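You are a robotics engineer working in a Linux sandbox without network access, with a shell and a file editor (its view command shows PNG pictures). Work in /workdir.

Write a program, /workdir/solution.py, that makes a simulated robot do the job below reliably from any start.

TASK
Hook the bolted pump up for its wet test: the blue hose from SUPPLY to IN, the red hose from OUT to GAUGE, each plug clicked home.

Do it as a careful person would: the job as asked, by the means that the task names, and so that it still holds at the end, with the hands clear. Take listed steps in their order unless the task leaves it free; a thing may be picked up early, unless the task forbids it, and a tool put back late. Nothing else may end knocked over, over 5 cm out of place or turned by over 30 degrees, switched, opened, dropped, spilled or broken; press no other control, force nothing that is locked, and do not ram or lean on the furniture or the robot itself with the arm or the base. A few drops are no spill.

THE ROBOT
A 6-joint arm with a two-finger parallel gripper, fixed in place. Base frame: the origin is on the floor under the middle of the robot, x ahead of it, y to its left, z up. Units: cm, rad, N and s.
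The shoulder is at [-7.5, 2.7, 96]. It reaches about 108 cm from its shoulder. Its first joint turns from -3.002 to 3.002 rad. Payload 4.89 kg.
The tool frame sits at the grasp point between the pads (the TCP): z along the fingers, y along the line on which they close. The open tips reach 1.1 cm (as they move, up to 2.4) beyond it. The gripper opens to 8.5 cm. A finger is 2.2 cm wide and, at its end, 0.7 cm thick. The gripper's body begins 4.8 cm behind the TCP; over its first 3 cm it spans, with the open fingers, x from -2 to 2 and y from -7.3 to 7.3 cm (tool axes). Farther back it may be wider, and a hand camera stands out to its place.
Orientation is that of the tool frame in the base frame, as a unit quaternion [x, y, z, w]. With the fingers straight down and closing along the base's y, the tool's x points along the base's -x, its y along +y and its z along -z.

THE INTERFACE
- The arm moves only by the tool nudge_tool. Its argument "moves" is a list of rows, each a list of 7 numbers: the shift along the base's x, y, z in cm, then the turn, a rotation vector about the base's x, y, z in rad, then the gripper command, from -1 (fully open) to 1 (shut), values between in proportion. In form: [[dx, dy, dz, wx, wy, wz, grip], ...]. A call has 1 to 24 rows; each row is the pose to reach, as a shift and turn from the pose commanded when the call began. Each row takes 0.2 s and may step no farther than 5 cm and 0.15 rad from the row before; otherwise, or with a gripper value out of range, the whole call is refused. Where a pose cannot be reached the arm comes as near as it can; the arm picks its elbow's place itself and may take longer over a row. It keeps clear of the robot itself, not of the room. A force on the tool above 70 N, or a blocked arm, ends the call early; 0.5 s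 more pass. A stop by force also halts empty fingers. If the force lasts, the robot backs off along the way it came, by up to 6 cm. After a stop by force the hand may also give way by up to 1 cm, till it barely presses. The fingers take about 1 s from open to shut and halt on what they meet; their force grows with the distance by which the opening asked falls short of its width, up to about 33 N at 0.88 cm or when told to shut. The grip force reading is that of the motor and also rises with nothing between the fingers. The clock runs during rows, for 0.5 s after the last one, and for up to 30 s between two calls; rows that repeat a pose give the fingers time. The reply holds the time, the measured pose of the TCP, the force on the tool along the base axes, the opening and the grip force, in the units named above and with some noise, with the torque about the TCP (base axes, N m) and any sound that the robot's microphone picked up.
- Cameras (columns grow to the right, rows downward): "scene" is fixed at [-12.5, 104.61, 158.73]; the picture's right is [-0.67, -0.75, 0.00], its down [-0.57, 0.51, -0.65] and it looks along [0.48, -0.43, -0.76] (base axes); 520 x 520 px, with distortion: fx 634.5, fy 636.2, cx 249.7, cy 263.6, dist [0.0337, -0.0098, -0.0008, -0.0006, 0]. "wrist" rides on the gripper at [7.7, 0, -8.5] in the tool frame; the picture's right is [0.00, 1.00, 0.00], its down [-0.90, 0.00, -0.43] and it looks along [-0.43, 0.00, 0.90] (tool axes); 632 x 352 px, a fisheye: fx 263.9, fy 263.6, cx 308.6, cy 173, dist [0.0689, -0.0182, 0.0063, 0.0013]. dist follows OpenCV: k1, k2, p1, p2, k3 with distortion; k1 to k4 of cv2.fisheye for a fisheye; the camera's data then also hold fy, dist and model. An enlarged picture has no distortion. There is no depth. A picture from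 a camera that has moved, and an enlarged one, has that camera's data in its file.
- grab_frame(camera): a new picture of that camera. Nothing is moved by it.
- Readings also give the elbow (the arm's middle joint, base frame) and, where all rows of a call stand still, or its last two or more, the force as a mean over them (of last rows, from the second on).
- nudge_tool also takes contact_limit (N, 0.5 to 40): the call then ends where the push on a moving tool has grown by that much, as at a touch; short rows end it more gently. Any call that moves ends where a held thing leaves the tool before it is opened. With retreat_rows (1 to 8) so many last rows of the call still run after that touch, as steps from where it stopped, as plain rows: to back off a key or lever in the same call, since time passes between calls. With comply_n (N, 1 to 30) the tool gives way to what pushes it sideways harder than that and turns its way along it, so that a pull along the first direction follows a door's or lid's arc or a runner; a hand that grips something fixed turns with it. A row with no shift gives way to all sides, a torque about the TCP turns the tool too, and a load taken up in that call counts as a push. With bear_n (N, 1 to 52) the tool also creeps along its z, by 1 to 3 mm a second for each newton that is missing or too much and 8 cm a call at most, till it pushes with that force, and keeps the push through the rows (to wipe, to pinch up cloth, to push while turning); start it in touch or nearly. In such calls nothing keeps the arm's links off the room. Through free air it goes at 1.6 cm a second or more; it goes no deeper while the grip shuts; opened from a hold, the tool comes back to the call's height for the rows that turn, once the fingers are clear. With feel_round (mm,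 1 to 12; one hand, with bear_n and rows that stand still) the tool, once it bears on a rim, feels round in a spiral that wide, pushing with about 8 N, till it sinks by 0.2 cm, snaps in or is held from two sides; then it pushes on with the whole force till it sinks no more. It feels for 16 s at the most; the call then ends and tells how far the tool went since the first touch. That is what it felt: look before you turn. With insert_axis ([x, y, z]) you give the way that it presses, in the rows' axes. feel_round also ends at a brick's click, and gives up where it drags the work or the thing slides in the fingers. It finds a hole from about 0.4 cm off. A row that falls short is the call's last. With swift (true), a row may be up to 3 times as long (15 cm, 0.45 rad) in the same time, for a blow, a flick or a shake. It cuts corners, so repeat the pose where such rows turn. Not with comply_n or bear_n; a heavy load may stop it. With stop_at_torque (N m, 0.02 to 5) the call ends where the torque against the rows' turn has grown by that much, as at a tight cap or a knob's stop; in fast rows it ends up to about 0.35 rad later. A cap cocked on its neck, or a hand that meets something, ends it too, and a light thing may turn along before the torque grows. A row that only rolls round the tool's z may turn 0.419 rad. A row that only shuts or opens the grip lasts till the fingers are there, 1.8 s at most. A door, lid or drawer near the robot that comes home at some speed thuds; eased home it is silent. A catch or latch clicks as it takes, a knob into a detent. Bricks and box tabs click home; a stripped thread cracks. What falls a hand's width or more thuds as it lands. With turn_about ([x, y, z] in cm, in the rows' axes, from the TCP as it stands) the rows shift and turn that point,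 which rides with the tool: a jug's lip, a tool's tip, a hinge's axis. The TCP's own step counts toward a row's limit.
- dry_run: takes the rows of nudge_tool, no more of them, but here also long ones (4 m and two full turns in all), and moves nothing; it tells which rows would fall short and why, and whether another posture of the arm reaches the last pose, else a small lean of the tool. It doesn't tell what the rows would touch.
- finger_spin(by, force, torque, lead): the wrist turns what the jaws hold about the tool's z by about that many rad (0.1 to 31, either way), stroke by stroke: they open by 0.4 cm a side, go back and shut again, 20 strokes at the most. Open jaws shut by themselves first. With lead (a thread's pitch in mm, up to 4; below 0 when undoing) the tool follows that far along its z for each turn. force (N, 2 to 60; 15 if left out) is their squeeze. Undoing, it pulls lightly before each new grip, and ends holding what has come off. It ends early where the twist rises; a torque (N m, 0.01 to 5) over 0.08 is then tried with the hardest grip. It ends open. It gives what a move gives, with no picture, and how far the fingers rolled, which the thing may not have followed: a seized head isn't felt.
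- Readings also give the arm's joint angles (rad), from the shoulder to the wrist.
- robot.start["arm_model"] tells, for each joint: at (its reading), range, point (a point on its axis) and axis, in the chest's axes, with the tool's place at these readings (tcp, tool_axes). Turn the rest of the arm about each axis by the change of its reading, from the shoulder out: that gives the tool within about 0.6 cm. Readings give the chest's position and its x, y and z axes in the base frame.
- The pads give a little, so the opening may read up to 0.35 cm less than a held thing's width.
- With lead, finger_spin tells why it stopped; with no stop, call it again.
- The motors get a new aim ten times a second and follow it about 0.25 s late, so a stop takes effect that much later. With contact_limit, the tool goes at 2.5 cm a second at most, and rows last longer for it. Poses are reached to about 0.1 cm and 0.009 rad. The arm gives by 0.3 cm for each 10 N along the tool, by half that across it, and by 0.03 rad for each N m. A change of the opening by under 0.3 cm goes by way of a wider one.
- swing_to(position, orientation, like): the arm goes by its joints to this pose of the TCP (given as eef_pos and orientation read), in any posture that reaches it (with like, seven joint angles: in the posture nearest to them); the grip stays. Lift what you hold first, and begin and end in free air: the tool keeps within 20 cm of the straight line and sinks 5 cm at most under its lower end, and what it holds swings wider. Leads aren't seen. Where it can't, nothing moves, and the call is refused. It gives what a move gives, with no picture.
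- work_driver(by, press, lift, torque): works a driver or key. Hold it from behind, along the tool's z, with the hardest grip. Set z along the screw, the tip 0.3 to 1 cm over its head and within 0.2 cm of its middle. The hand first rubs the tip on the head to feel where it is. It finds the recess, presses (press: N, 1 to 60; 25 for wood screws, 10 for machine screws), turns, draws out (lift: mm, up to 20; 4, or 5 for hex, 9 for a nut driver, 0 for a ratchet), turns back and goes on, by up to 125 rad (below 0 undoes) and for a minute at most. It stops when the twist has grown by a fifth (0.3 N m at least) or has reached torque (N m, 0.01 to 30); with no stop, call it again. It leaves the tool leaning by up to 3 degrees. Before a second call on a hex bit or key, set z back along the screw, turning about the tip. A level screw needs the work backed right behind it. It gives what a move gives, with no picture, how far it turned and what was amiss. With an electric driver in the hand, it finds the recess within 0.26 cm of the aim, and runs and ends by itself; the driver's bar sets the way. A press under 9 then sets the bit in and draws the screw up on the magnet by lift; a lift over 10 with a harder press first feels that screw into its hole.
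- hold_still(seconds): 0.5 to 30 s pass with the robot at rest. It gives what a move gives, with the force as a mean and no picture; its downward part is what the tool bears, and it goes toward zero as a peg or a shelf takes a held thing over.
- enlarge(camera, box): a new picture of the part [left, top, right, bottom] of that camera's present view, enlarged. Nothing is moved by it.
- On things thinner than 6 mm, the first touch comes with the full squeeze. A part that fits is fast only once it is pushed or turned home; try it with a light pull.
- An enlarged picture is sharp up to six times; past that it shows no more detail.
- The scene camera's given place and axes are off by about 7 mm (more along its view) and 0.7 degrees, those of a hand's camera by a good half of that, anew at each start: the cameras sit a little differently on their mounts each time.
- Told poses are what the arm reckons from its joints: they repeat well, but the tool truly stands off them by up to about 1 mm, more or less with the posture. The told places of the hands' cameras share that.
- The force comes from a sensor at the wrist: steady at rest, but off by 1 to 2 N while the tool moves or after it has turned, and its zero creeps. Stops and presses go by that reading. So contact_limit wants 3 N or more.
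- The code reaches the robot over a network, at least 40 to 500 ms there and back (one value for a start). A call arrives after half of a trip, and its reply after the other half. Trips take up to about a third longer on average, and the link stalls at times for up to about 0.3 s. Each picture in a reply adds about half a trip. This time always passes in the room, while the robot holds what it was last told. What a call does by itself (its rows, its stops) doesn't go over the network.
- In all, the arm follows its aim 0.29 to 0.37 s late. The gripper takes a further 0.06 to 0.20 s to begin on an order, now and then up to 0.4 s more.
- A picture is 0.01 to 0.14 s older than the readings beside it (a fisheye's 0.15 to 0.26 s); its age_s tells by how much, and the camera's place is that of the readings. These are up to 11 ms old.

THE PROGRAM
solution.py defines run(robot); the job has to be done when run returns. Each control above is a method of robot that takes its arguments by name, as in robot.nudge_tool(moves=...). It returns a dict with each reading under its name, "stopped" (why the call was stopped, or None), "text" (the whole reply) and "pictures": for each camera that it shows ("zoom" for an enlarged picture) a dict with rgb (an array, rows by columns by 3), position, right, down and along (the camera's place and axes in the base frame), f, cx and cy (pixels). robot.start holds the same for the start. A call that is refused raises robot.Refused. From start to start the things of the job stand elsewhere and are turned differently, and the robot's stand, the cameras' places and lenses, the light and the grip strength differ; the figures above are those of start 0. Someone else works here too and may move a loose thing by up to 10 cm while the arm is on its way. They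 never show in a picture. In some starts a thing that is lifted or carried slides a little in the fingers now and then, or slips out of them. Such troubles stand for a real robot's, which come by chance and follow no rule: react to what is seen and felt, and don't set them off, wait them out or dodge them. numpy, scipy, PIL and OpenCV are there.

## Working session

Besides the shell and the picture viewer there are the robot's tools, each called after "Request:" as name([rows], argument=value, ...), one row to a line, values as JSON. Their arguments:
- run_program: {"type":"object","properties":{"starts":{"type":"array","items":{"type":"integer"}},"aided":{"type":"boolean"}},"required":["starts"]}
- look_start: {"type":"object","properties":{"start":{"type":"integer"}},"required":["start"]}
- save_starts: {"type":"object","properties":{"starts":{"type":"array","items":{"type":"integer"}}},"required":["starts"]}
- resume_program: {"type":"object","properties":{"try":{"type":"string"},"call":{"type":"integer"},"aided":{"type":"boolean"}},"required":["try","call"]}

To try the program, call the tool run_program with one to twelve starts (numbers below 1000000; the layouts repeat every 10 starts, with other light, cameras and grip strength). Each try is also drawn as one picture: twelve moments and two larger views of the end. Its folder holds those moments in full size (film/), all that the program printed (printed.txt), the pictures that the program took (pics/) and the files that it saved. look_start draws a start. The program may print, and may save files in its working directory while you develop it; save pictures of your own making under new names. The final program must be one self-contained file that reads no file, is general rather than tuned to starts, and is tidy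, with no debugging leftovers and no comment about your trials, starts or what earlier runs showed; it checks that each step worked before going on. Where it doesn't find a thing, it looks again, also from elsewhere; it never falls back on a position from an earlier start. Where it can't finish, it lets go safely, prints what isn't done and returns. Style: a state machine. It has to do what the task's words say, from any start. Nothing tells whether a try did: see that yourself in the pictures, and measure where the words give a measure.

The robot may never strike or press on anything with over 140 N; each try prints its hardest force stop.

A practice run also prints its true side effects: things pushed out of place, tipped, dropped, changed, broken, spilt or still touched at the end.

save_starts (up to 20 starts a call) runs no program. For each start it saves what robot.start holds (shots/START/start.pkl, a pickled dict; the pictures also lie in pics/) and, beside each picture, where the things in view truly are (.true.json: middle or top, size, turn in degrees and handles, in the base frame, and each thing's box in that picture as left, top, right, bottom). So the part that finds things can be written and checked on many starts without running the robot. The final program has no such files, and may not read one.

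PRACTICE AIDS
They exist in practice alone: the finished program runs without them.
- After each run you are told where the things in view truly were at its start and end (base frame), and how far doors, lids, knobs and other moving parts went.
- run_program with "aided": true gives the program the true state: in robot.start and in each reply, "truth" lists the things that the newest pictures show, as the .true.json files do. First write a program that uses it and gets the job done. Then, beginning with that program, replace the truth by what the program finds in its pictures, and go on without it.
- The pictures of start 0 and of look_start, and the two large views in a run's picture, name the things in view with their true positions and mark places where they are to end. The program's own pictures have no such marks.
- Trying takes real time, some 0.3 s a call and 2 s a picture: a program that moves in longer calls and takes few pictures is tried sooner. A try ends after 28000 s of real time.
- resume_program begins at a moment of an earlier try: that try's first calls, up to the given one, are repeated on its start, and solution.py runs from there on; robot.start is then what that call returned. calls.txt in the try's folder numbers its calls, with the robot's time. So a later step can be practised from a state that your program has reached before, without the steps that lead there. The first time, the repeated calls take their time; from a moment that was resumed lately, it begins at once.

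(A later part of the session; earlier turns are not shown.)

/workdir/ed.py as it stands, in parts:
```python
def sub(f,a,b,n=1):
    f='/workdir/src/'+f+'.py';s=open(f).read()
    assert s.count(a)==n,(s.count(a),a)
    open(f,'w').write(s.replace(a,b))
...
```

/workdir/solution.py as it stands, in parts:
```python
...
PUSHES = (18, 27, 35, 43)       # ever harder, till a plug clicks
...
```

Request:
run_program(starts=[27,12], aided=true)

```text
start 27: the program ran to its end; ended at 164 s after 90 calls; force stops 0; side effects: wt blue a is still touched; picture: runs/055_start27/film.png
truly, at the start (base frame, cm): blue test hose middle [42.1, 27.8, 74.5]; blue hose plug middle [36.3, 37.4, 74.8], turned 11.0 degrees; blue hose plug middle [44.0, 39.6, 74.8], turned 26.0 degrees; red test hose middle [33.6, 90.3, 74.5]; red hose plug middle [34.2, 78.7, 74.8], turned 33.0 degrees; red hose plug middle [41.6, 81.9, 74.8], turned 34.0 degrees
truly, at the end (base frame, cm): blue test hose middle [45.6, 43.5, 91.2]; blue hose plug middle [51.0, 37.3, 87.9], turned 55.0 degrees; blue hose plug middle [46.2, 42.9, 76.5], turned 45.0 degrees; red test hose middle [33.6, 90.3, 74.5]; red hose plug middle [34.2, 78.7, 74.8], turned 33.0 degrees; red hose plug middle [41.6, 81.9, 74.8], turned 34.0 degrees; hook-up chart middle [83.8, 65.2, 87.3], turned -85.0 degrees
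home [85.9]
L 0.00>-0.00/0 0.30>0.03/-12 [85.9]
L 0.45>0.12/-13 0.60>0.35/-13 [86.3]
L 0.00>0.36/4 -0.50>0.14/12 -0.80>0.03/17 -1.10>0.01/22 0.00>0.00/-2 [85.9]
L 0.30>0.01/-11 0.60>0.27/-13 0.80>0.78/-1 1.00>0.86/-5 [86.8]
L 0.00>0.49/10 -0.50>0.02/12 -0.80>-0.01/19 -1.10>-0.04/23 0.00>-0.04/-1 [85.9]
    follow None pop F [0.82 1.31 0.09] w 1.8 h 1.03
L 0.60>0.23/-13 1.00>1.09/1pop 1.30>1.29/-1 1.60>1.57/-2 2.00>1.98/-1 [87.9]
blue plug in SUPPLY: NOT DONE
blue plug in IN: NOT DONE
red plug in OUT: NOT DONE
red plug in GAUGE: NOT DONE

start 12: the program ran to its end; ended at 158 s after 82 calls; force stops 0; side effects: wt blue a is still touched; picture: runs/055_start12/film.png
truly, at the start (base frame, cm): blue test hose middle [37.9, 38.7, 74.5]; blue hose plug middle [30.7, 47.5, 74.8], turned 37.0 degrees; blue hose plug middle [38.1, 50.5, 74.8], turned 38.0 degrees; red test hose middle [36.6, 89.4, 74.5]; red hose plug middle [28.8, 80.8, 74.8], turned -12.0 degrees; red hose plug middle [36.3, 77.8, 74.8], turned -12.0 degrees
truly, at the end (base frame, cm): blue test hose middle [41.1, 48.4, 91.4]; blue hose plug middle [46.0, 42.2, 88.0], turned 54.0 degrees; blue hose plug middle [41.4, 48.1, 76.5], turned 43.0 degrees; red test hose middle [36.6, 89.4, 74.5]; red hose plug middle [28.8, 80.8, 74.8], turned -12.0 degrees; red hose plug middle [36.3, 77.8, 74.8], turned -12.0 degrees
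home [86.0]
L 0.00>-0.00/1 0.30>-0.02/-11 [86.0]
L 0.45>0.20/-12 0.60>0.64/0 [86.6]
L 0.00>0.45/10 -0.50>0.02/12 -0.80>-0.07/17 -1.10>-0.07/26 0.00>-0.08/-3 [85.9]
    follow None pop F [-0.54 -0.39 -0.3 ] w 1.8 h 1.00
L 0.30>0.01/-12 0.60>0.65/-2 0.80>0.76/-4 1.00>1.01/0pop [87.0]
L 0.00>0.41/10 -0.50>0.00/12snap -0.80>-0.05/17 -1.10>-0.06/25 0.00>-0.10/-3 [85.9]
    follow None pop F [ 0.05  2.28 -0.95] w 1.8 h 1.02
L 0.60>0.67/-1 1.00>1.02/-0pop 1.30>1.28/-0 1.60>1.61/-0 2.00>2.00/-0 [88.0]
blue plug in SUPPLY: NOT DONE
blue plug in IN: NOT DONE
red plug in OUT: NOT DONE
red plug in GAUGE: NOT DONE
```

```bash
cd /workdir && ls && wc -l src/*.py && cat src/h_job.py
```

```text
base.py
det.py
dev.py
devlib.py
e1.py
e10.py
e11.py
e12.py
e13.py
e14.py
e15.py
e16.py
e2.py
e3.py
e4.py
e5.py
e6.py
e7.py
e8.py
e9.py
ed.py
film.py
film2.py
geo.py
inj.py
inj2.py
inj3.py
latch.py
m1.py
mkres.py
mont.py
park.py
pics
probe.py
runs
shots
show.py
solution.py
src
start0
stop1.py
t1.py
t10.py
t11.py
t12.py
t13.py
t14.py
t15.py
t16.py
t17.py
t18.py
t19.py
t2.py
t20.py
t21.py
t22.py
t23.py
t24.py
t25.py
t26.py
t27.py
t28.py
t29.py
t3.py
t30.py
t31.py
t32.py
t4.py
t5.py
t6.py
t7.py
t8.py
t9.py
v
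  110 src/a_head.py
   63 src/b_view.py
  109 src/c_sockets.py
  310 src/d_plugs.py
  140 src/e_world.py
  180 src/f_hand.py
  342 src/g_plan.py
  470 src/h_job.py
 1724 total
# ---------------------------------------------------------------- the job as a state machine

class State(Enum):
    SURVEY = auto()         # find the row of sockets
    CALIBRATE = auto()      # measure the sockets and the camera's mounting
    FIND = auto()           # find the loose plugs of the next step's hose
    SWIVEL = auto()         # where the fingers can't get at a hose's second plug, swing it round by the first
    FETCH = auto()          # or bring the plugs into the open by the hose
    INSPECT = auto()        # look at a plug closely and plan the grip
    GRIP = auto()
    RELAY = auto()          # lay the hose down where the arm gets at it better
    CARRY = auto()
    ALIGN = auto()          # see how the plug sits in the fingers and set it over the bore
    ENTER = auto()          # ease the nose into the bore
    PUSH = auto()           # till it clicks
    TUG = auto()            # try the plug with a light pull
    RELEASE = auto()
    VERIFY = auto()         # look at all four plugs
    RECOVER = auto()        # after a setback: put down what is held and get clear
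    GIVE_UP = auto()        # after too many of them: let go
    END = auto()


class Job:
    """Each state has a method of its name, which checks its own work and returns the next state."""

    def __init__(self, robot):
        self.robot = robot
        self.hand = Hand(robot)
        self.calibrated = False
        self.seated = set()             # sockets whose plug has clicked home and stood a pull
        self.visits = Counter()         # by step and state
        self.loose_ends = {}            # by colour, where a hose's second plug is expected
        self.hose_at = None             # the middle of what was last seen of the present hose
        self.plugs = []
        self.views = []                 # close pictures of the plug to grip
        self.plan = None
        self.held = None                # the plug's pose in tool axes
        self.trail = []                 # the corners of the way that the held plug has come
        self.misses = 0                 # tries to seat the plug with this grip that failed

    def run(self):
        state = State.SURVEY
        while state is not State.END:
            self.visits[self.step, state] += 1
            try:
                state = getattr(self, state.name.lower())()
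            except (Setback, self.robot.Refused, ValueError, cv2.error) as trouble:
                print(f"{state.name}: {trouble}")
                state = self.after_setback(state)
        for colour, name in STEPS:
            print(f"{colour} plug in {name}: {'clicked home' if name in self.seated else 'NOT DONE'}")

    def after_setback(self, state):
        if state is State.GIVE_UP:
            return State.END
        return State.RECOVER if self.count(State.RECOVER) < MOST_ROUNDS + 3 else State.GIVE_UP

    @property
    def step(self):
        """The colour and socket of the first step that isn't done."""
        return next((step for step in STEPS if step[1] not in self.seated), None)

    @property
    def colour(self):
        return self.step[0]

    @property
    def socket(self):
        return self.hand.bench.sockets[self.step[1]]

    @property
    def anchor(self):
        """The pose of the present hose's seated plug, if it has one."""
        names = [name for colour, name in STEPS if colour == self.colour and name in self.seated]
        return seat_of(self.hand.bench.sockets[names[0]]) if names else None

    def count(self, state):
        """How often the present step has come to this state."""
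        return self.visits[self.step, state]

    def height(self, tool):
        """How far above its seat the tool holds the plug."""
        return absolute(self.held, tool)[0][2] - seat_of(self.socket)[0][2]

    def at_height(self, height):
        """The pose straight above or below the tool's aim that holds the plug this far above its seat."""
        return shifted(self.hand.aim, (height - self.height(self.hand.aim)) * UP)

    def in_bore(self, plug):
        offset = plug[0] - seat_of(self.socket)[0]
        return length(offset[:2]) < 0.6 and offset[2] < ENTERED and angle(plug[1][:, 2], -UP) < 0.35

    def check_hold(self):
        thing, least = ("plug", 1.4) if self.held else ("hose", 0.3)
        if not least < self.hand.width < 2.0:
            raise Setback(f"the fingers hold no {thing}: they are {self.hand.width:.2f} cm apart")

    def survey(self):
        hand, scene = self.hand, self.robot.start["pictures"]["scene"]
        hand.bench = None
        z = USUAL_BENCH_HEIGHT + SOCKET_HEIGHT
        middle = View(scene).on_level([scene["cx"], scene["cy"]], z - 5) + 5 * UP
        sightings = []
        for ahead, left in SURVEY_SPOTS:
            target = middle + [ahead + 3 * self.count(State.RECOVER) % 10, left, 0]
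            if hand.face(target, 0.3 * hand.bearing(target), 1.15, 34):
                view = hand.picture(target, 30)
                sightings += [(view.position, ray) for ray in socket_rays(view, z)]
                row = socket_row(socket_candidates(sightings, z))
                if row:
                    hand.bench = Bench(row)
                    return State.CALIBRATE
        raise Setback("the sockets were not found")

    def calibrate(self):
        hand, rough = self.hand, self.hand.bench.sockets
        names, sightings = [name for _, name in STEPS], []
        for round_by, dip, distance, roll in ((-0.7, 0.9, 14, -0.3), (0.3, 1.1, 28, -1.3), (-0.2, 1.1, 19, 1.3)):
            names.reverse()
            for name in names:
                if hand.face(rough[name], hand.bearing(rough[name]) + round_by, dip, distance, roll):
                    view = hand.picture(rough[name], 3)
                    rim = rim_of(view, rough[name])
                    if rim is not None:
                        sightings.append((name, view, (rim - view.position) @ view.axes))
        counts = Counter(sighting[0] for sighting in sightings)
        if any(counts[name] < 2 for name in names):
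            raise Setback("not every socket showed in two close pictures")
        sockets, hand.mount_error = adjust(rough, sightings)
        for spare, neighbour in (("RETURN", "SUPPLY"), ("DRAIN", "GAUGE")):
            sockets[spare] = rough[spare] + sockets[neighbour] - rough[neighbour]
        hand.bench, self.calibrated = Bench(sockets), True
        return State.FIND

    def pictures(self, target, sides):
        """Wide pictures of the target from these sides (azimuth, dip), a little different in each round."""
        variation = 0.15 * (self.count(State.FIND) % 3 - 1)
        for azimuth, dip in sides:
            if self.hand.face(target, azimuth + variation, dip, 34):
                yield self.hand.picture(target, 22)

    def lookouts(self):
        """Places to search for the hose, likeliest first, each with the sides to look from."""
        hand, bench = self.hand, self.hand.bench
        if self.anchor:
            sides = ((0.8, 0.7), (-0.4, 0.7), (-1.3, 0.55), (1.4, 0.55), (0.2, 0.7), (-0.8, 0.3))
            yield self.loose_ends[self.colour][0], [(azimuth_of(bench.back) + by, dip) for by, dip in sides]
        between = np.mean([bench.sockets[name] for colour, name in STEPS if colour == self.colour], axis=0)
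        for ahead, left in ((13, 0), (13, -18), (13, 18), (-4, 0), (-4, 18), (-4, -18), (13, -36), (13, 36)):
            target = between - ahead * bench.back + left * bench.left - (SOCKET_HEIGHT - 1) * UP
            yield target, [(hand.bearing(target) + by, 1.05) for by in (0.3, -0.9, -0.3)]

    def look_for_plugs(self, target, sides):
        """Add the loose plugs that show round the target.  True once there are all of them."""
        bench, anchor, views = self.hand.bench, self.anchor, []
        for view in self.pictures(target, sides):
            views.append(view)
            for plug in find_plugs(views, self.colour, bench) if len(views) > 1 else []:
                if all(length(plug[0] - known[0]) > 1.7 for known in self.plugs + [anchor] if known):
                    self.plugs.append(plug)
                    self.hose_at = np.mean([tail_of(each) for each in self.plugs], axis=0)
                if len(self.plugs) == (1 if anchor else 2):
                    return True
        points = hose_points(views, self.colour, bench, target)
        points = points[points[:, 2] < bench.top + 15]
        if len(points) > 60:
            self.hose_at = points.mean(0)
        return False

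    def find(self):
        if self.count(State.FIND) > MOST_ROUNDS:
            return State.GIVE_UP
        self.plugs, self.hose_at = [], None
        for target, sides in self.lookouts():
            if not self.look_for_plugs(target, sides) and self.hose_at is not None:
                back = azimuth_of(self.hand.bench.back)
                self.look_for_plugs(self.hose_at, [(back - 0.9, 0.9), (back, 1.4), (back + 0.9, 0.9)])
            if self.hose_at is not None:
                getting_nowhere = self.count(State.FIND) % 5 == 0 and not any(map(self.in_bore, self.plugs))
                return State.INSPECT if self.plugs and not getting_nowhere else self.way_out()
        raise Setback(f"the {self.colour} hose was not found")

    def way_out(self):
        """What to do about plugs that the fingers can't get at: two swivels, then a fetch, and so on."""
        swivels_left = 2 * (self.count(State.FETCH) + 1) - self.count(State.SWIVEL)
        return State.SWIVEL if self.anchor and swivels_left > 0 else State.FETCH

    def swivel(self):
        hand, bench, anchor = self.hand, self.hand.bench, self.anchor
        azimuth = azimuth_of((self.plugs[0][0] if self.plugs else self.hose_at) - anchor[0])
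        loose_end = self.plugs[0] if self.plugs else standing_plug(bench, anchor[0], azimuth)
        hand.hoses[self.colour] = hose_balls(anchor, loose_end)[2:]
        stroke = plan_swivelling(hand, anchor, wrap(azimuth_of(bench.handy) - azimuth))
        if len(stroke) < 5:
            return State.FETCH
        self.stand_off(stroke[0])
        self.close_in(stroke[0])
        self.held = relative(anchor, hand.pose)
        self.check_hold()
        hand.follow(stroke[1:], contact_limit=15, stop_at_torque=0.5)
        self.settle()
        azimuth += turn_between(stroke[0][1], hand.pose[1])[2]
        self.loose_ends[self.colour] = standing_plug(bench, anchor[0], azimuth)
        self.let_go()
        self.mind_the_arch()
        return State.FIND

    def fetch(self):
        hand, bench, anchor = self.hand, self.hand.bench, self.anchor
        sides = ((1.3, 0.9), (0.4, 0.7), (0.0, 1.6), (-0.4, 0.7), (-1.3, 0.9))
        views = list(self.pictures(self.hose_at, [(azimuth_of(bench.back) + by, dip) for by, dip in sides]))
        points = hose_points(views, self.colour, bench, self.hose_at)
        hand.hoses.pop(self.colour, None)
        plan = plan_fetching(hand, self.colour, points, anchor, self.socket, self.count(State.FETCH) - 1)
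        if plan is None:
            raise Setback(f"the fingers can't get at the {self.colour} hose")
        hand.hoses, grip, way = plan
        self.stand_off(grip)
        self.close_in(grip)
        self.check_hold()
        return self.lay_down(way)

    def choose_plan(self):
        hand, anchor = self.hand, self.anchor
        entered = [plug for plug in self.plugs if self.in_bore(plug)]
        if anchor:
            self.loose_ends[self.colour] = self.plugs[0]
            hand.hoses[self.colour] = hose_balls(anchor, self.plugs[0])[:-2]
        if entered:
            return plan_pressing(hand, entered[0])
        if anchor:
            return plan_second_plug(hand, self.colour, self.plugs[0], anchor, self.socket)
        return plan_first_plug(hand, self.colour, self.plugs, self.socket)

    def measure(self, views, guess):
        plug, shares = fit_plug(views, self.colour, guess, hidden=IN_A_SOCKET if self.in_bore(guess) else IN_THE_OPEN)
        if min(shares) < LEAST_OUTLINE:
            raise Setback("a close picture doesn't show the plug where it was seen before")
        return plug

    def inspect(self):
        hand, close_views = self.hand, {}
        while True:
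            self.plan = self.choose_plan()
            if self.plan is None:
                return self.way_out()
            chosen = int(np.argmin([length(plug[0] - self.plan.plug[0]) for plug in self.plugs]))
            if chosen in close_views:
                self.views = close_views[chosen]
                self.plugs.insert(0, self.plugs.pop(chosen))
                return State.GRIP if hand.way_to(backed_off(self.plan.grip, STAND_OFF)) else self.way_out()
            centre, axes = self.plugs[chosen]
            dip = 1.0 - 0.4 * abs(axes[2, 2])
            close_views[chosen] = [hand.picture(centre, 4) for round_by in (-1.2, 0.3)
                                   if hand.face(centre, hand.bearing(centre) + round_by, dip, 18)]
            if len(close_views[chosen]) < 2:
                raise Setback("the plug can't be seen from two sides")
            self.plugs[chosen] = self.measure(close_views[chosen], self.plugs[chosen])

    def stand_off(self, grip):
        self.hand.opening = GRIP_OPENING
        self.hand.travel(backed_off(grip, STAND_OFF))

    def close_in(self, grip):
        """From the stand-off to the grip pose, and shut the fingers."""
        hand = self.hand
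        hand.follow(line(hand.aim, grip, 0.5), contact_limit=9)
        if length(hand.pose[0] - grip[0]) > 0.6:
            raise Setback("the fingers met something on their way in")
        hand.set_opening(0)
        hand.hoses.pop(self.colour, None)
        self.trail = [hand.aim]

    def grip(self):
        hand, plan, seen = self.hand, self.plan, self.plugs[0]
        self.stand_off(plan.grip)
        plug = self.measure(self.views + [hand.picture(seen[0], 4)], seen)
        self.close_in(shifted(plan.grip, plug[0] - seen[0]))
        centre, axes = relative((plug[0], plan.plug[1]), hand.pose)
        self.held, self.misses = (centre * [1, 0, 1], axes), 0
        self.check_hold()
        if self.in_bore(plug):
            return State.PUSH
        return State.RELAY if plan.lay_at else State.CARRY

    def bring(self, corners):
        """Take what is held through these poses."""
        for corner in corners:
            self.hand.go(corner)
            self.trail.append(corner)
            self.check_hold()

    def put_down(self, pose):
        self.hand.follow(line(self.hand.aim, pose, 0.3), contact_limit=6)

    def lay_down(self, way):
        self.bring(way[:-1])
        self.put_down(way[-1])
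        self.let_go()
        self.mind_the_arch()
        return State.FIND

    def mind_the_arch(self):
        if self.anchor:
            self.hand.hoses[self.colour] = hose_balls(self.anchor, self.loose_ends[self.colour])

    def relay(self):
        return self.lay_down([shifted(self.hand.aim, 2 * UP), shifted(self.plan.lay_at, 2 * UP), self.plan.lay_at])

    def carry(self):
        hand = self.hand
        if self.anchor:
            self.bring(tethered_way(hand.bench, hand.aim, self.held, self.socket, self.plan.azimuth))
        else:
            self.bring(free_way(hand, hand.aim, self.held, self.socket, self.plan.azimuth))
        return State.ALIGN

    def look_in_hand(self, in_doubt):
        """Measure how the plug sits in the fingers."""
        hand = self.hand
        self.check_hold()
        expected = absolute(self.held, hand.pose)
        view = hand.picture(expected[0], 4.5)
        plug, share = fit_held_plug(view, self.colour, hand.pose, expected, hand.width, in_doubt)
        if share < 0.7 * LEAST_OUTLINE:
            raise Setback("the plug doesn't show clearly between the fingers")
        self.held = relative(plug, hand.pose)
        pad_corner = np.array([FINGER_HALF_WIDTH, 0, finger_reach(hand.width)])
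        if (pad_corner - self.held[0]) @ self.held[1][:, 2] > HEX_HALF:
            raise Setback("the plug has slid so that the fingers would meet the socket")

    def align(self):
        hand = self.hand
        hand.move(self.at_height(HOVER), 0.5, rest=1)
        for look in range(5):
            self.look_in_hand(in_doubt=self.misses and look == 0)
            centre, axes = absolute(self.held, hand.aim)
            tip = centre + NOSE_END * axes[:, 2] - self.socket
            if length(tip[:2]) < 0.1 + 0.04 * look and tip[2] < 0.9 and angle(axes[:, 2], -UP) < 0.06:
                return State.ENTER
            sides = [azimuth for azimuth, _ in seatings(hand, self.held, self.socket, hand.hoses)
                     if abs(azimuth - self.plan.azimuth) < 0.5]
            if not sides:
                raise Setback("the plug has tipped in the fingers so far that the hand can't stand it upright")
            azimuth = min(sides, key=lambda side: abs(side - self.plan.azimuth))
            hand.move(over_socket(self.held, self.socket, azimuth, ON_RIM + 0.6), 1.0, rest=2)
        raise Setback("the plug doesn't come to rest over the bore")

    def try_again(self, trouble):
        """The plug is still in the fingers but not home: set it over the bore anew."""
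        self.misses += 1
        if self.misses > 2:
            raise Setback(trouble)
        print(f"{trouble}; trying again")
        return State.ALIGN

    def feel_for_bore(self):
        """Feel round on the rim.  That may tilt the tool, so stand the plug upright again about its nose."""
        hand, upright = self.hand, self.hand.aim[1]
        hand.follow([hand.aim], bear_n=10, feel_round=5, insert_axis=[0, 0, -1])
        position, tilted = hand.aim = hand.pose
        nose = self.held[0] + (NOSE_END - 0.5) * self.held[1][:, 2]
        hand.move((position + (tilted - upright) @ nose, upright), 0.2, rest=1)

    def enter(self):
        hand = self.hand
        hand.follow(line(hand.aim, self.at_height(0.5), 0.1), contact_limit=10)
        self.check_hold()
        if ENTERED < self.height(hand.pose) < ON_RIM + 0.4:
            self.feel_for_bore()
            self.check_hold()
        if self.height(hand.pose) > ENTERED:
            return self.try_again("the nose did not enter the bore")
        return State.PUSH

    def push(self):
        hand = self.hand
        for force in PUSHES:
            hand.move(self.at_height(-ARM_GIVE * force), 0.15, rest=2)
            if any(sound in hand.reading.get("heard", "") for sound in CLICKS):
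                return State.TUG
        if self.height(hand.pose) > 0.3:
            return self.try_again("the plug sticks short of its seat")
        return State.TUG

    def settle(self):
        """Pulling or turning may raise a seated plug a little: press it down again, and ease off."""
        for force in (PUSHES[0], 0):
            self.hand.move(self.at_height(self.height(self.hand.pose) - ARM_GIVE * force), 0.15, rest=2)

    def tug(self):
        hand = self.hand
        home = self.height(hand.pose)
        hand.move(self.at_height(home), 0.3, rest=2)
        slack = hand.force[2]
        for lift in (0.3, 0.45, 0.6):
            hand.move(self.at_height(home + lift), 0.15, rest=2)
            if slack - hand.force[2] > TEST_PULL and self.height(hand.pose) < home + 0.2:
                self.settle()
                return State.RELEASE
        return self.try_again("the plug gave way to a light pull")

    def let_go(self):
        """Open the fingers and draw them back the way they came."""
        hand = self.hand
        self.held, self.trail = None, []
        hand.set_opening(GRIP_OPENING)
        for away in (backed_off(hand.aim, STAND_OFF), backed_off(hand.aim, 2.5), shifted(hand.aim, 3 * UP)):
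            if hand.can_follow([hand.aim, away], leeway=LEEWAY):
                hand.follow(line(hand.aim, away, 1.2), rest=0)
                return

    def release(self):
        hand, colour, socket, anchor = self.hand, self.colour, self.socket, self.anchor
        if anchor is None:
            self.loose_ends[colour] = standing_plug(hand.bench, socket, arch_azimuth(self.plan.azimuth, self.plan.side))
        hand.hoses[colour] = hose_balls(seat_of(socket), anchor or self.loose_ends[colour])
        self.seated.add(self.step[1])
        self.let_go()
        return State.FIND if self.step else State.VERIFY

    def shows_home(self, colour, socket):
        """Whether a picture from the side shows a plug of this colour right down on the socket."""
        hand, seat = self.hand, seat_of(socket)

        def upright(plug):
            return np.concatenate([(plug[0] - seat[0])[:2] / 0.05, plug[1][:2, 2] / 0.02])

        for round_by in (0.3, -0.2, 0.8):
            if hand.face(seat[0], azimuth_of(hand.bench.back) + round_by, 0.4, 22):
                plug, shares = fit_plug([hand.picture(seat[0], 4)], colour, seat, belief=upright, hidden=IN_A_SOCKET)
                offset = plug[0] - seat[0]
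                if shares[0] >= LEAST_OUTLINE and length(offset) < 0.5 and offset[2] < 0.22:
                    return True
        return False

    def verify(self):
        for colour, name in STEPS[::-1]:
            if not self.shows_home(colour, self.hand.bench.sockets[name]):
                self.seated.discard(name)
                raise Setback(f"the {colour} plug doesn't show home in {name}")
        return State.END

    def recover(self):
        hand = self.hand
        if self.held and self.in_bore(absolute(self.held, hand.pose)):
            self.trail = []             # it may have clicked home, and pulling would force it out
        while self.trail and hand.width > 0.3:
            corner = self.trail.pop()
            if self.trail:
                hand.go(corner)
            else:
                self.put_down(corner)
        self.let_go()
        if self.count(State.RECOVER) >= MOST_ROUNDS:
            return State.GIVE_UP
        if self.step is None:
            return State.VERIFY
        self.mind_the_arch()
        return State.FIND if self.calibrated else State.SURVEY

    def give_up(self):
        if self.hand.opening == 0:
            self.let_go()
        return State.END


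def run(robot):
    Job(robot).run()
```

```bash
cd /workdir && cat src/a_head.py && cat dev.py && cat ed.py && cat latch.py
```

```text
"""Hook the pump up for its wet test: blue hose SUPPLY to IN, red hose OUT to GAUGE.

Units are cm, rad, N and s.  A pose is a pair (position, rotation matrix) in the base frame.
"""
import itertools
from collections import Counter, namedtuple
from enum import Enum, auto

import cv2
import numpy as np
from scipy import ndimage
from scipy.optimize import least_squares
from scipy.spatial import KDTree
from scipy.spatial.transform import Rotation

UP = np.array([0.0, 0.0, 1.0])

# The job, and the sockets from right to left as the hook-up chart draws them.
STEPS = (("blue", "SUPPLY"), ("blue", "IN"), ("red", "OUT"), ("red", "GAUGE"))
SOCKET_NAMES = ("RETURN", "SUPPLY", "IN", "OUT", "GAUGE", "DRAIN")

# Sizes of the parts.
USUAL_BENCH_HEIGHT = 74.0       # only aims the first pictures; the height is then measured
SOCKET_HEIGHT = 10.85           # rim above the bench
SOCKET_RADIUS = 1.065
MANIFOLD_SPAN, PUMP_SPAN = 7.6, 13.7
HEX_HALF, HEX_RADIUS, HEX_FLAT = 1.3, 0.918, 0.795
NOSE_END, NOSE_RADIUS, NOSE_CHAMFER = 2.7, 0.4, 0.12    # ends count from the middle of the hexagon
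FERRULE_END, FERRULE_RADIUS = -2.3, 0.55
HOSE_LENGTH, HOSE_RADIUS = 40.0, 0.4

# Sizes of the robot.
FULL_OPENING, GRIP_OPENING = 8.5, 4.2
FINGER_HALF_WIDTH = 1.1
STAND_RADIUS = 10.0
LEAST_LIFT = ((0.0, 1.2, 2.2, 2.8), (-0.32, -0.2, 0.13, 1.0))      # by first joint's angle, to clear the body
ARM_GIVE = 0.03                 # cm for each newton
PAD_GIVE = 0.03                 # the opening reads this much less than a held plug's width

LEEWAY = 0.03                   # rad by which a way may pass the joint limits that it was planned within
STAND_OFF = 5.0                 # the fingers wait this far from a plug
HOVER = 3.0                     # a plug waits this far above its seat
ON_RIM = NOSE_END - HEX_HALF    # at this height over its seat a plug's nose meets the socket
ENTERED = 1.1                   # and below this it is in the bore
PUSHES = (18, 27, 35, 43)       # ever harder, till a plug clicks
TEST_PULL = 5.0                 # a plug that is home stands this pull
LEAST_OUTLINE = 0.45            # so much of a plug's outline must show where it is taken to be
MOST_ROUNDS = 14                # of finding and gripping, for each plug
CLICKS = ("snap", "click")

# Where to look for the sockets: ahead and left of the point that the scene camera is aimed at.
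SURVEY_SPOTS = ((4, -22), (4, -8), (4, 8), (4, 22), (10, 34), (10, 0), (10, -34), (10, -46), (16, -15), (16, 15))


# ---------------------------------------------------------------- geometry

def unit(v):
    v = np.asarray(v, float)
    return v / np.maximum(np.linalg.norm(v, axis=-1, keepdims=True), 1e-12)


def length(v):
    return np.linalg.norm(v, axis=-1)


def turn(rotvec):
    return Rotation.from_rotvec(rotvec).as_matrix()


def turn_between(start, end):
    return Rotation.from_matrix(end @ start.T).as_rotvec()


def swing(a, b):
    """The shortest rotation that takes the unit vector a to b."""
    axis = np.cross(a, b)
    return turn(unit(axis) * np.arctan2(length(axis), a @ b))


def angle(a, b):
    return np.arccos(np.clip(unit(a) @ unit(b), -1, 1))


def heading(azimuth, dip=0.0):
    """The unit vector with this compass direction that points down by dip."""
    return np.array([np.cos(azimuth) * np.cos(dip), np.sin(azimuth) * np.cos(dip), -np.sin(dip)])


def azimuth_of(v):
    return np.arctan2(v[1], v[0])


def wrap(a):
    return (a + np.pi) % (2 * np.pi) - np.pi


def frame(z, towards_x):
    """A rotation matrix with this z axis whose x axis leans as near to towards_x as it can."""
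    z = unit(z)
    y = unit(np.cross(z, towards_x))
    return np.column_stack([np.cross(y, z), y, z])


def line(start, end, step, turn_step=0.12):
    """Poses along the straight way from start to end, without the start."""
    shift, rotvec = end[0] - start[0], turn_between(start[1], end[1])
    n = max(1, int(np.ceil(max(length(shift) / step, length(rotvec) / turn_step))))
    return [(start[0] + shift * k / n, turn(rotvec * k / n) @ start[1]) for k in range(1, n + 1)]




# ---- development logging
import pickle, time
np.set_printoptions(precision=2,suppress=True,linewidth=200)
LOG=[]
def _keep(tag,views,*x):
    LOG.append((tag,[dict(v.__dict__,rgb=v.rgb.astype(np.uint8)) for v in views])+x)
_fit=fit_plug
_held=fit_held_plug
def fit_held_plug(view,colour,tool,expected,width,doubt):
    p,s=_held(view,colour,tool,expected,width,doubt);_keep('fit',[view],colour,expected,p,tool,width);h=relative(p,tool)
    print('    held#%d'%(len(LOG)-1),h[0],'lean %.1f'%np.degrees(angle(h[1][:,2],UP)),'share %.2f'%s,'w',width);return p,s
def fit_plug(views,colour,guess,**o):
    p,s=_fit(views,colour,guess,**o);_keep('fit',views,colour,guess,p,JOB.hand.pose)
    print('    fit#%d'%(len(LOG)-1),p[0],p[1][:,2],'d',p[0]-guess[0],'shares',np.array(s));return p,s
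_find=find_plugs
def find_plugs(views,colour,bench):
    P=_find(views,colour,bench);_keep('find',views,colour,P)
    print('    find#%d'%(len(LOG)-1),len(views),*[f'{p[0]}{p[1][:,2]}' for p in P]);return P
_hp=hose_points
def hose_points(views,colour,bench,around):
    P=_hp(views,colour,bench,around)
    if STATE[0]=='fetch': _keep('find',views,colour,[])
    print('    hose#%d'%(len(LOG)-1),len(views),len(P));return P
_pf=plan_fetching
_tp=thick_part
def thick_part(P):
    e=_tp(P);print('    ends',e);return e
def plan_fetching(hand,colour,points,*a):
    t=time.process_time();p=_pf(hand,colour,points,*a)
    print('    fetch plan',p and (p[1][0],p[1][1][:,2]),p and [w[0].round().tolist() for w in p[2]],'cpu %.1f'%(time.process_time()-t));return p
_follow=Hand.follow
def follow(self,poses,rest=1,**o):
    st=_follow(self,poses,rest,**o)
    if st or self.reading.get('heard') or STATE[0] in('enter','push','tug','swivel'):
        print('    follow',st and st.replace('stopped in ','')[:42],self.reading.get('heard'),'F',self.force,'w',self.width,'h %.2f'%JOB.height(self.pose) if JOB.held is not None and JOB.step else '')
    if st=='the arm fell short':
        print('    TEXT',self.reading['text'][:400].replace('\n',' | '),'\n    goal',poses[-1][0],self.model.joints(poses[-1]),'now',self.joints,'rows',len(poses))
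    return st
Hand.follow=follow
_travel=Hand.travel
def travel(self,*a,**k):
    if self.opening==0: print('    travel by joints with the plug')
    return _travel(self,*a,**k)
Hand.travel=travel
STATE=['']
def _wrap(name):
    f=getattr(Job,name)
    def g(self):
        STATE[0]=name;t=time.process_time()
        print('[%5.1f]'%self.hand.reading['time_s'],name,self.step)
        r=f(self);h=self.hand
        if name=='calibrate': print('    mount',h.mount_error[:3],np.degrees(h.mount_error[3:]),*[h.bench.sockets[n] for n in SOCKET_NAMES])
        if name=='inspect' and self.plan:
            p=self.plan;print('    plan cost %.2f lean %.0f'%(p.cost,np.degrees(angle(p.plug[1][:,2],p.grip[1][:,2]))),'tool',p.grip[1][:,2],'az',p.azimuth and round(np.degrees(p.azimuth)),p.side,p.lay_at and p.lay_at[0],'cpu %.1f'%(time.process_time()-t))
        if name in('grip',) and self.held is not None: print('    held',self.held[0],self.held[1][:,2],'w',h.width)
        return r
    setattr(Job,name,g)
for _s in State:
    if hasattr(Job,_s.name.lower()): _wrap(_s.name.lower())
def run(robot):
    global JOB
    JOB=Job(robot)
    import io,contextlib
    buf=io.StringIO()
    try:
        with contextlib.redirect_stdout(buf): JOB.run()
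    finally:
        open('dev.txt','w').write(buf.getvalue());print('\n'.join(l[:130] for l in buf.getvalue().split('\n') if l and (l[0] not in ' [' or '] relay' in l or '] fetch' in l or '] swivel' in l or 'thud' in l or ' pop' in l) and not l.endswith('clicked home')))
        pickle.dump((JOB.hand.bench and JOB.hand.bench.sockets,JOB.hand.mount_error,LOG),open('log.pkl','wb'))
def sub(f,a,b,n=1):
    f='/workdir/src/'+f+'.py';s=open(f).read()
    assert s.count(a)==n,(s.count(a),a)
    open(f,'w').write(s.replace(a,b))
def between(f,a,b,new):
    f='/workdir/src/'+f+'.py';s=open(f).read()
    assert s.count(a)==1,(s.count(a),a)
    i=s.index(a);j=s.index(b,i)
    open(f,'w').write(s[:i]+new+s[j:])
def tug(self):
    h=self.hand;home=self.height(h.pose);STATE[0]='x'
    def step(d):
        h.follow(line(h.aim,self.at_height(home+d),0.15),rest=3)
        return '%.2f>%.2f/%.0f%s'%(d,self.height(h.pose)-home,h.reading['force'][2],h.reading.get('heard') or '')
    def truth():
        T=self.robot.grab_frame(camera='wrist')['truth'];T=T['things'] if isinstance(T,dict) else T
        return [t['centre'][2] for t in T if 'plug' in t['name'] and length(np.array(t['centre'])-self.socket)<4]
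    print('home',truth())
    for seq in((0,.3),(.45,.6),(0,-.5,-.8,-1.1,0),(.3,.6,.8,1.0),(0,-.5,-.8,-1.1,0),(.6,1.0,1.3,1.6,2.0)):
        print('L',*map(step,seq),truth())
    return State.END
Job.tug=tug
```

```bash
cd /workdir && python - <<'E'
from ed import *
sub('h_job','for force in (PUSHES[0], 0):','for force in (FIRM_PUSH, 0):')
sub('h_job','for lift in (0.3, 0.45, 0.6):','for lift in (0.18, 0.26, 0.35, 0.45, 0.6):')
sub('a_head','TEST_PULL = 5.0                 # a plug that is home stands this pull\n','TEST_PULL = 5.0                 # a plug that is home stands this pull\nFIRM_PUSH = 35                  # and this sets it right down again afterwards\n')
E
cat src/*.py dev.py > solution.py && python -c "import solution" && cat src/f_hand.py
```

```text
# ---------------------------------------------------------------- moving and looking

class Setback(Exception):
    """A step did not go as planned."""


class Hand:
    """Moves the tool, keeping the arm off the bench's things, and takes pictures with it."""

    def __init__(self, robot):
        self.robot = robot
        self.model = ArmModel(robot.start)
        self.reading = robot.start
        self.aim = self.pose
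        self.opening = FULL_OPENING
        self.bench = None
        self.hoses = {}                     # by colour, balls round the hoses that stand in the air
        self.mount_error = np.zeros(6)
        self.lens = robot.start["pictures"]["wrist"]
        position, axes = self.pose
        self.eye = (self.lens["position"] - position) @ axes
        self.eye_axes = axes.T @ frame(self.lens["along"], self.lens["right"])

    @property
    def pose(self):
        return np.array(self.reading["eef_pos"], float), Rotation.from_quat(self.reading["orientation"]).as_matrix()

    @property
    def joints(self):
        return np.delete(np.array(self.reading["joint angles"], float), 2)

    @property
    def width(self):
        return self.reading["gripper_width"]

    @property
    def force(self):
        return np.array(self.reading.get("mean force", self.reading["force"]), float)

    def follow(self, poses, rest=1, **options):
        """Go through the poses, one a row, and rest for some rows.  Returns why it stopped early, if it did."""
        poses = list(poses) + [poses[-1]] * rest
        grip = 1 - 2 * self.opening / FULL_OPENING
        for first in range(0, len(poses), 24):
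            batch = poses[first:first + 24]
            rows = [np.concatenate([p - self.aim[0], turn_between(self.aim[1], axes), [grip]]).tolist()
                    for p, axes in batch]
            self.reading = self.robot.nudge_tool(moves=rows, **options)
            self.aim = batch[-1]
            short_by = length(self.pose[0] - self.aim[0]) - ARM_GIVE * length(self.force)
            if self.reading["stopped"] or short_by > 1.5 or length(turn_between(self.pose[1], self.aim[1])) > 0.1:
                self.aim = self.pose
                return self.reading["stopped"] or "the arm fell short"
        return None

    def move(self, pose, step, rest=0):
        """Straight through free air."""
        stopped = self.follow(line(self.aim, pose, step), rest)
        if stopped:
            raise Setback(f"a move was stopped: {stopped}")

    def set_opening(self, opening):
        self.opening = opening
        self.follow([self.aim], rest=2)

    def clearance(self, q, opening, pad_allowance=0.0, hoses=None):
        """The least distance from the arm and hand to the fixed things and the hoses in the air.

        The finger pads count as farther off than they are by pad_allowance.
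        """
        if q is None:
            return -np.inf
        forearm, wrist, hand = self.model.balls(q, opening)
        hand[hand[:, 3] < 1.0, 3] -= pad_allowance
        balls = np.vstack([forearm, wrist, hand])
        if self.bench is None:
            room = np.min(balls[:, 2] - balls[:, 3]) - (USUAL_BENCH_HEIGHT + 27)
        else:
            room = np.min(self.bench.distance(balls[:, :3]) - balls[:, 3])
        to_hoses = [gap_between(balls, hose) for hose in (hoses or self.hoses).values()]
        to_stand = np.min(length(hand[:, :2] - self.model.base[:2]) - hand[:, 3]) - STAND_RADIUS
        return min(room, to_stand, gap_between(hand, forearm), *to_hoses)

    def can_follow(self, corners, margin=None, leeway=0.0):
        """Whether the joints can take the tool along straight lines through these poses, with this much room."""
        poses = [pose for a, b in zip(corners, corners[1:]) for pose in [a] + line(a, b, 3.0, 0.2)]
        way = [self.model.joints(pose, leeway) for pose in poses]
        if any(q is None for q in way) or np.abs(np.diff(way, axis=0)).max() > 1.0:
            return False
        return margin is None or all(self.clearance(q, GRIP_OPENING) > margin for q in way)

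    def leg(self, start, end):
        """Joint angles from start to end, a row's length apart and without the start."""
        probe = [self.model.pose(q) for q in np.linspace(start, end, 7)]
        rows = max(max(length(b[0] - a[0]) / 3.5, length(turn_between(a[1], b[1])) / 0.125)
                   for a, b in zip(probe, probe[1:]))
        return list(np.linspace(start, end, int(np.ceil(6 * rows - 1e-6)) + 1)[1:])

    def route(self, goal, margin=2.0):
        """Poses that lead by the joints to the goal's angles, over or in front of whatever is in the way."""
        start, opening = self.joints, max(self.opening, self.width)
        margin = min(margin, self.clearance(start, opening) - 0.2, self.clearance(goal, opening) - 0.2)

        def is_clear(a, b):
            return all(self.clearance(q, opening) >= margin for q in self.leg(a, b))

        def exits(q):
            pose = self.model.pose(q)
            ways = [-pose[1][:, 2], UP] + ([-self.bench.back, UP - self.bench.back] if self.bench else [])
            aside = [shifted(pose, by * way) for way in ways for by in (6, 12, 20)]
            raised = [self.model.pose(q - by * np.array([0, 1, 0, 1, 0, 0])) for by in (0.2, 0.35, 0.5)]
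            ends = map(self.model.joints, aside + raised)
            return [q] + [end for end in ends if end is not None and np.abs(end - q).max() < 1.5 and is_clear(q, end)]

        detours = [(start, goal)] if is_clear(start, goal) else itertools.product(exits(start), exits(goal))
        for first, last in sorted(detours, key=lambda d: length(np.diff([start, *d, goal], axis=0)).sum()):
            if is_clear(first, last):
                way = self.leg(start, first) + self.leg(first, last) + self.leg(last, goal)
                return [self.model.pose(q) for q in way or [goal]]
        return None

    def way_to(self, pose):
        goal = self.model.joints(pose)
        return None if goal is None else self.route(goal) or self.route(goal, margin=0.7)

    def travel(self, pose):
        way = self.way_to(pose)
        if way is None:
            raise Setback("no clear way leads there")
        stopped = self.follow(way, rest=2)
        if stopped:
            raise Setback(f"a move was stopped: {stopped}")
        self.aim = self.pose                # at rest in free air the tool stands where it was told to

    def go(self, pose):
        """Straight to the pose where the arm can, otherwise by the joints."""
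        if self.can_follow([self.aim, pose], -0.25, LEEWAY):
            self.move(pose, 1.5)
        else:
            self.travel(pose)

    def picture(self, target, radius):
        """An enlarged picture from the wrist camera of the ball of this radius round the target."""
        position, axes = self.pose
        local = (target - position - axes @ self.eye) @ axes @ self.eye_axes - self.mount_error[:3]
        lens = self.lens
        matrix = np.array([[lens["f"], 0, lens["cx"]], [0, lens["fy"], lens["cy"]], [0, 0, 1]])
        flat = (local[:2] / max(local[2], 1.0)).reshape(1, 1, 2)
        middle = cv2.fisheye.distortPoints(flat, matrix, np.array(lens["dist"], float)).ravel()
        half = np.clip(lens["f"] * np.arctan(radius / length(local)), 50, 175)
        size = np.array(lens["rgb"].shape[1::-1])
        middle = np.clip(middle, 50, size - 50)
        box = np.concatenate([np.maximum(middle - half, 0), np.minimum(middle + half, size)])
        reply = self.robot.enlarge(camera="wrist", box=[int(round(b)) for b in box])
        return View(reply["pictures"]["zoom"], self.mount_error)

    def face(self, target, azimuth, dip, distance, roll=0.0):
        """Bring the camera as near as it can come to looking at the target from this side.  False if it can't."""
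        above_fingers = frame(self.eye_axes @ [0, -0.25, 1], self.eye_axes[:, 0])
        changes = itertools.product((0, -0.25, 0.25, -0.5, 0.5, -0.9, 0.9), (0, -0.15, 0.15, -0.3, 0.3),
                                    (0, 4, 8, 14), (0, -0.4, 0.4, -0.8, 0.8, -1.3, 1.3))
        for round_by, dip_by, back_by, roll_by in sorted(changes, key=lambda c: np.abs(c) @ [1, 1.6, 0.07, 0.4]):
            sight = heading(azimuth + round_by, dip + dip_by)
            eye = target - (distance + back_by) * sight
            level = heading(azimuth + round_by + np.pi / 2)
            axes = turn(sight * (roll + roll_by)) @ frame(sight, level) @ above_fingers.T
            goal = self.model.joints((eye - axes @ self.eye, axes))
            if self.clearance(goal, max(self.opening, self.width)) < 2.0:
                continue
            if self.bench is not None and self.bench.hides(target, eye) or self.route(goal) is None:
                continue
            self.travel(self.model.pose(goal))
            return True
        return False

    def bearing(self, point):
        """The compass direction in which the arm stretches to reach a point."""
        return azimuth_of(point - self.model.base)
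```

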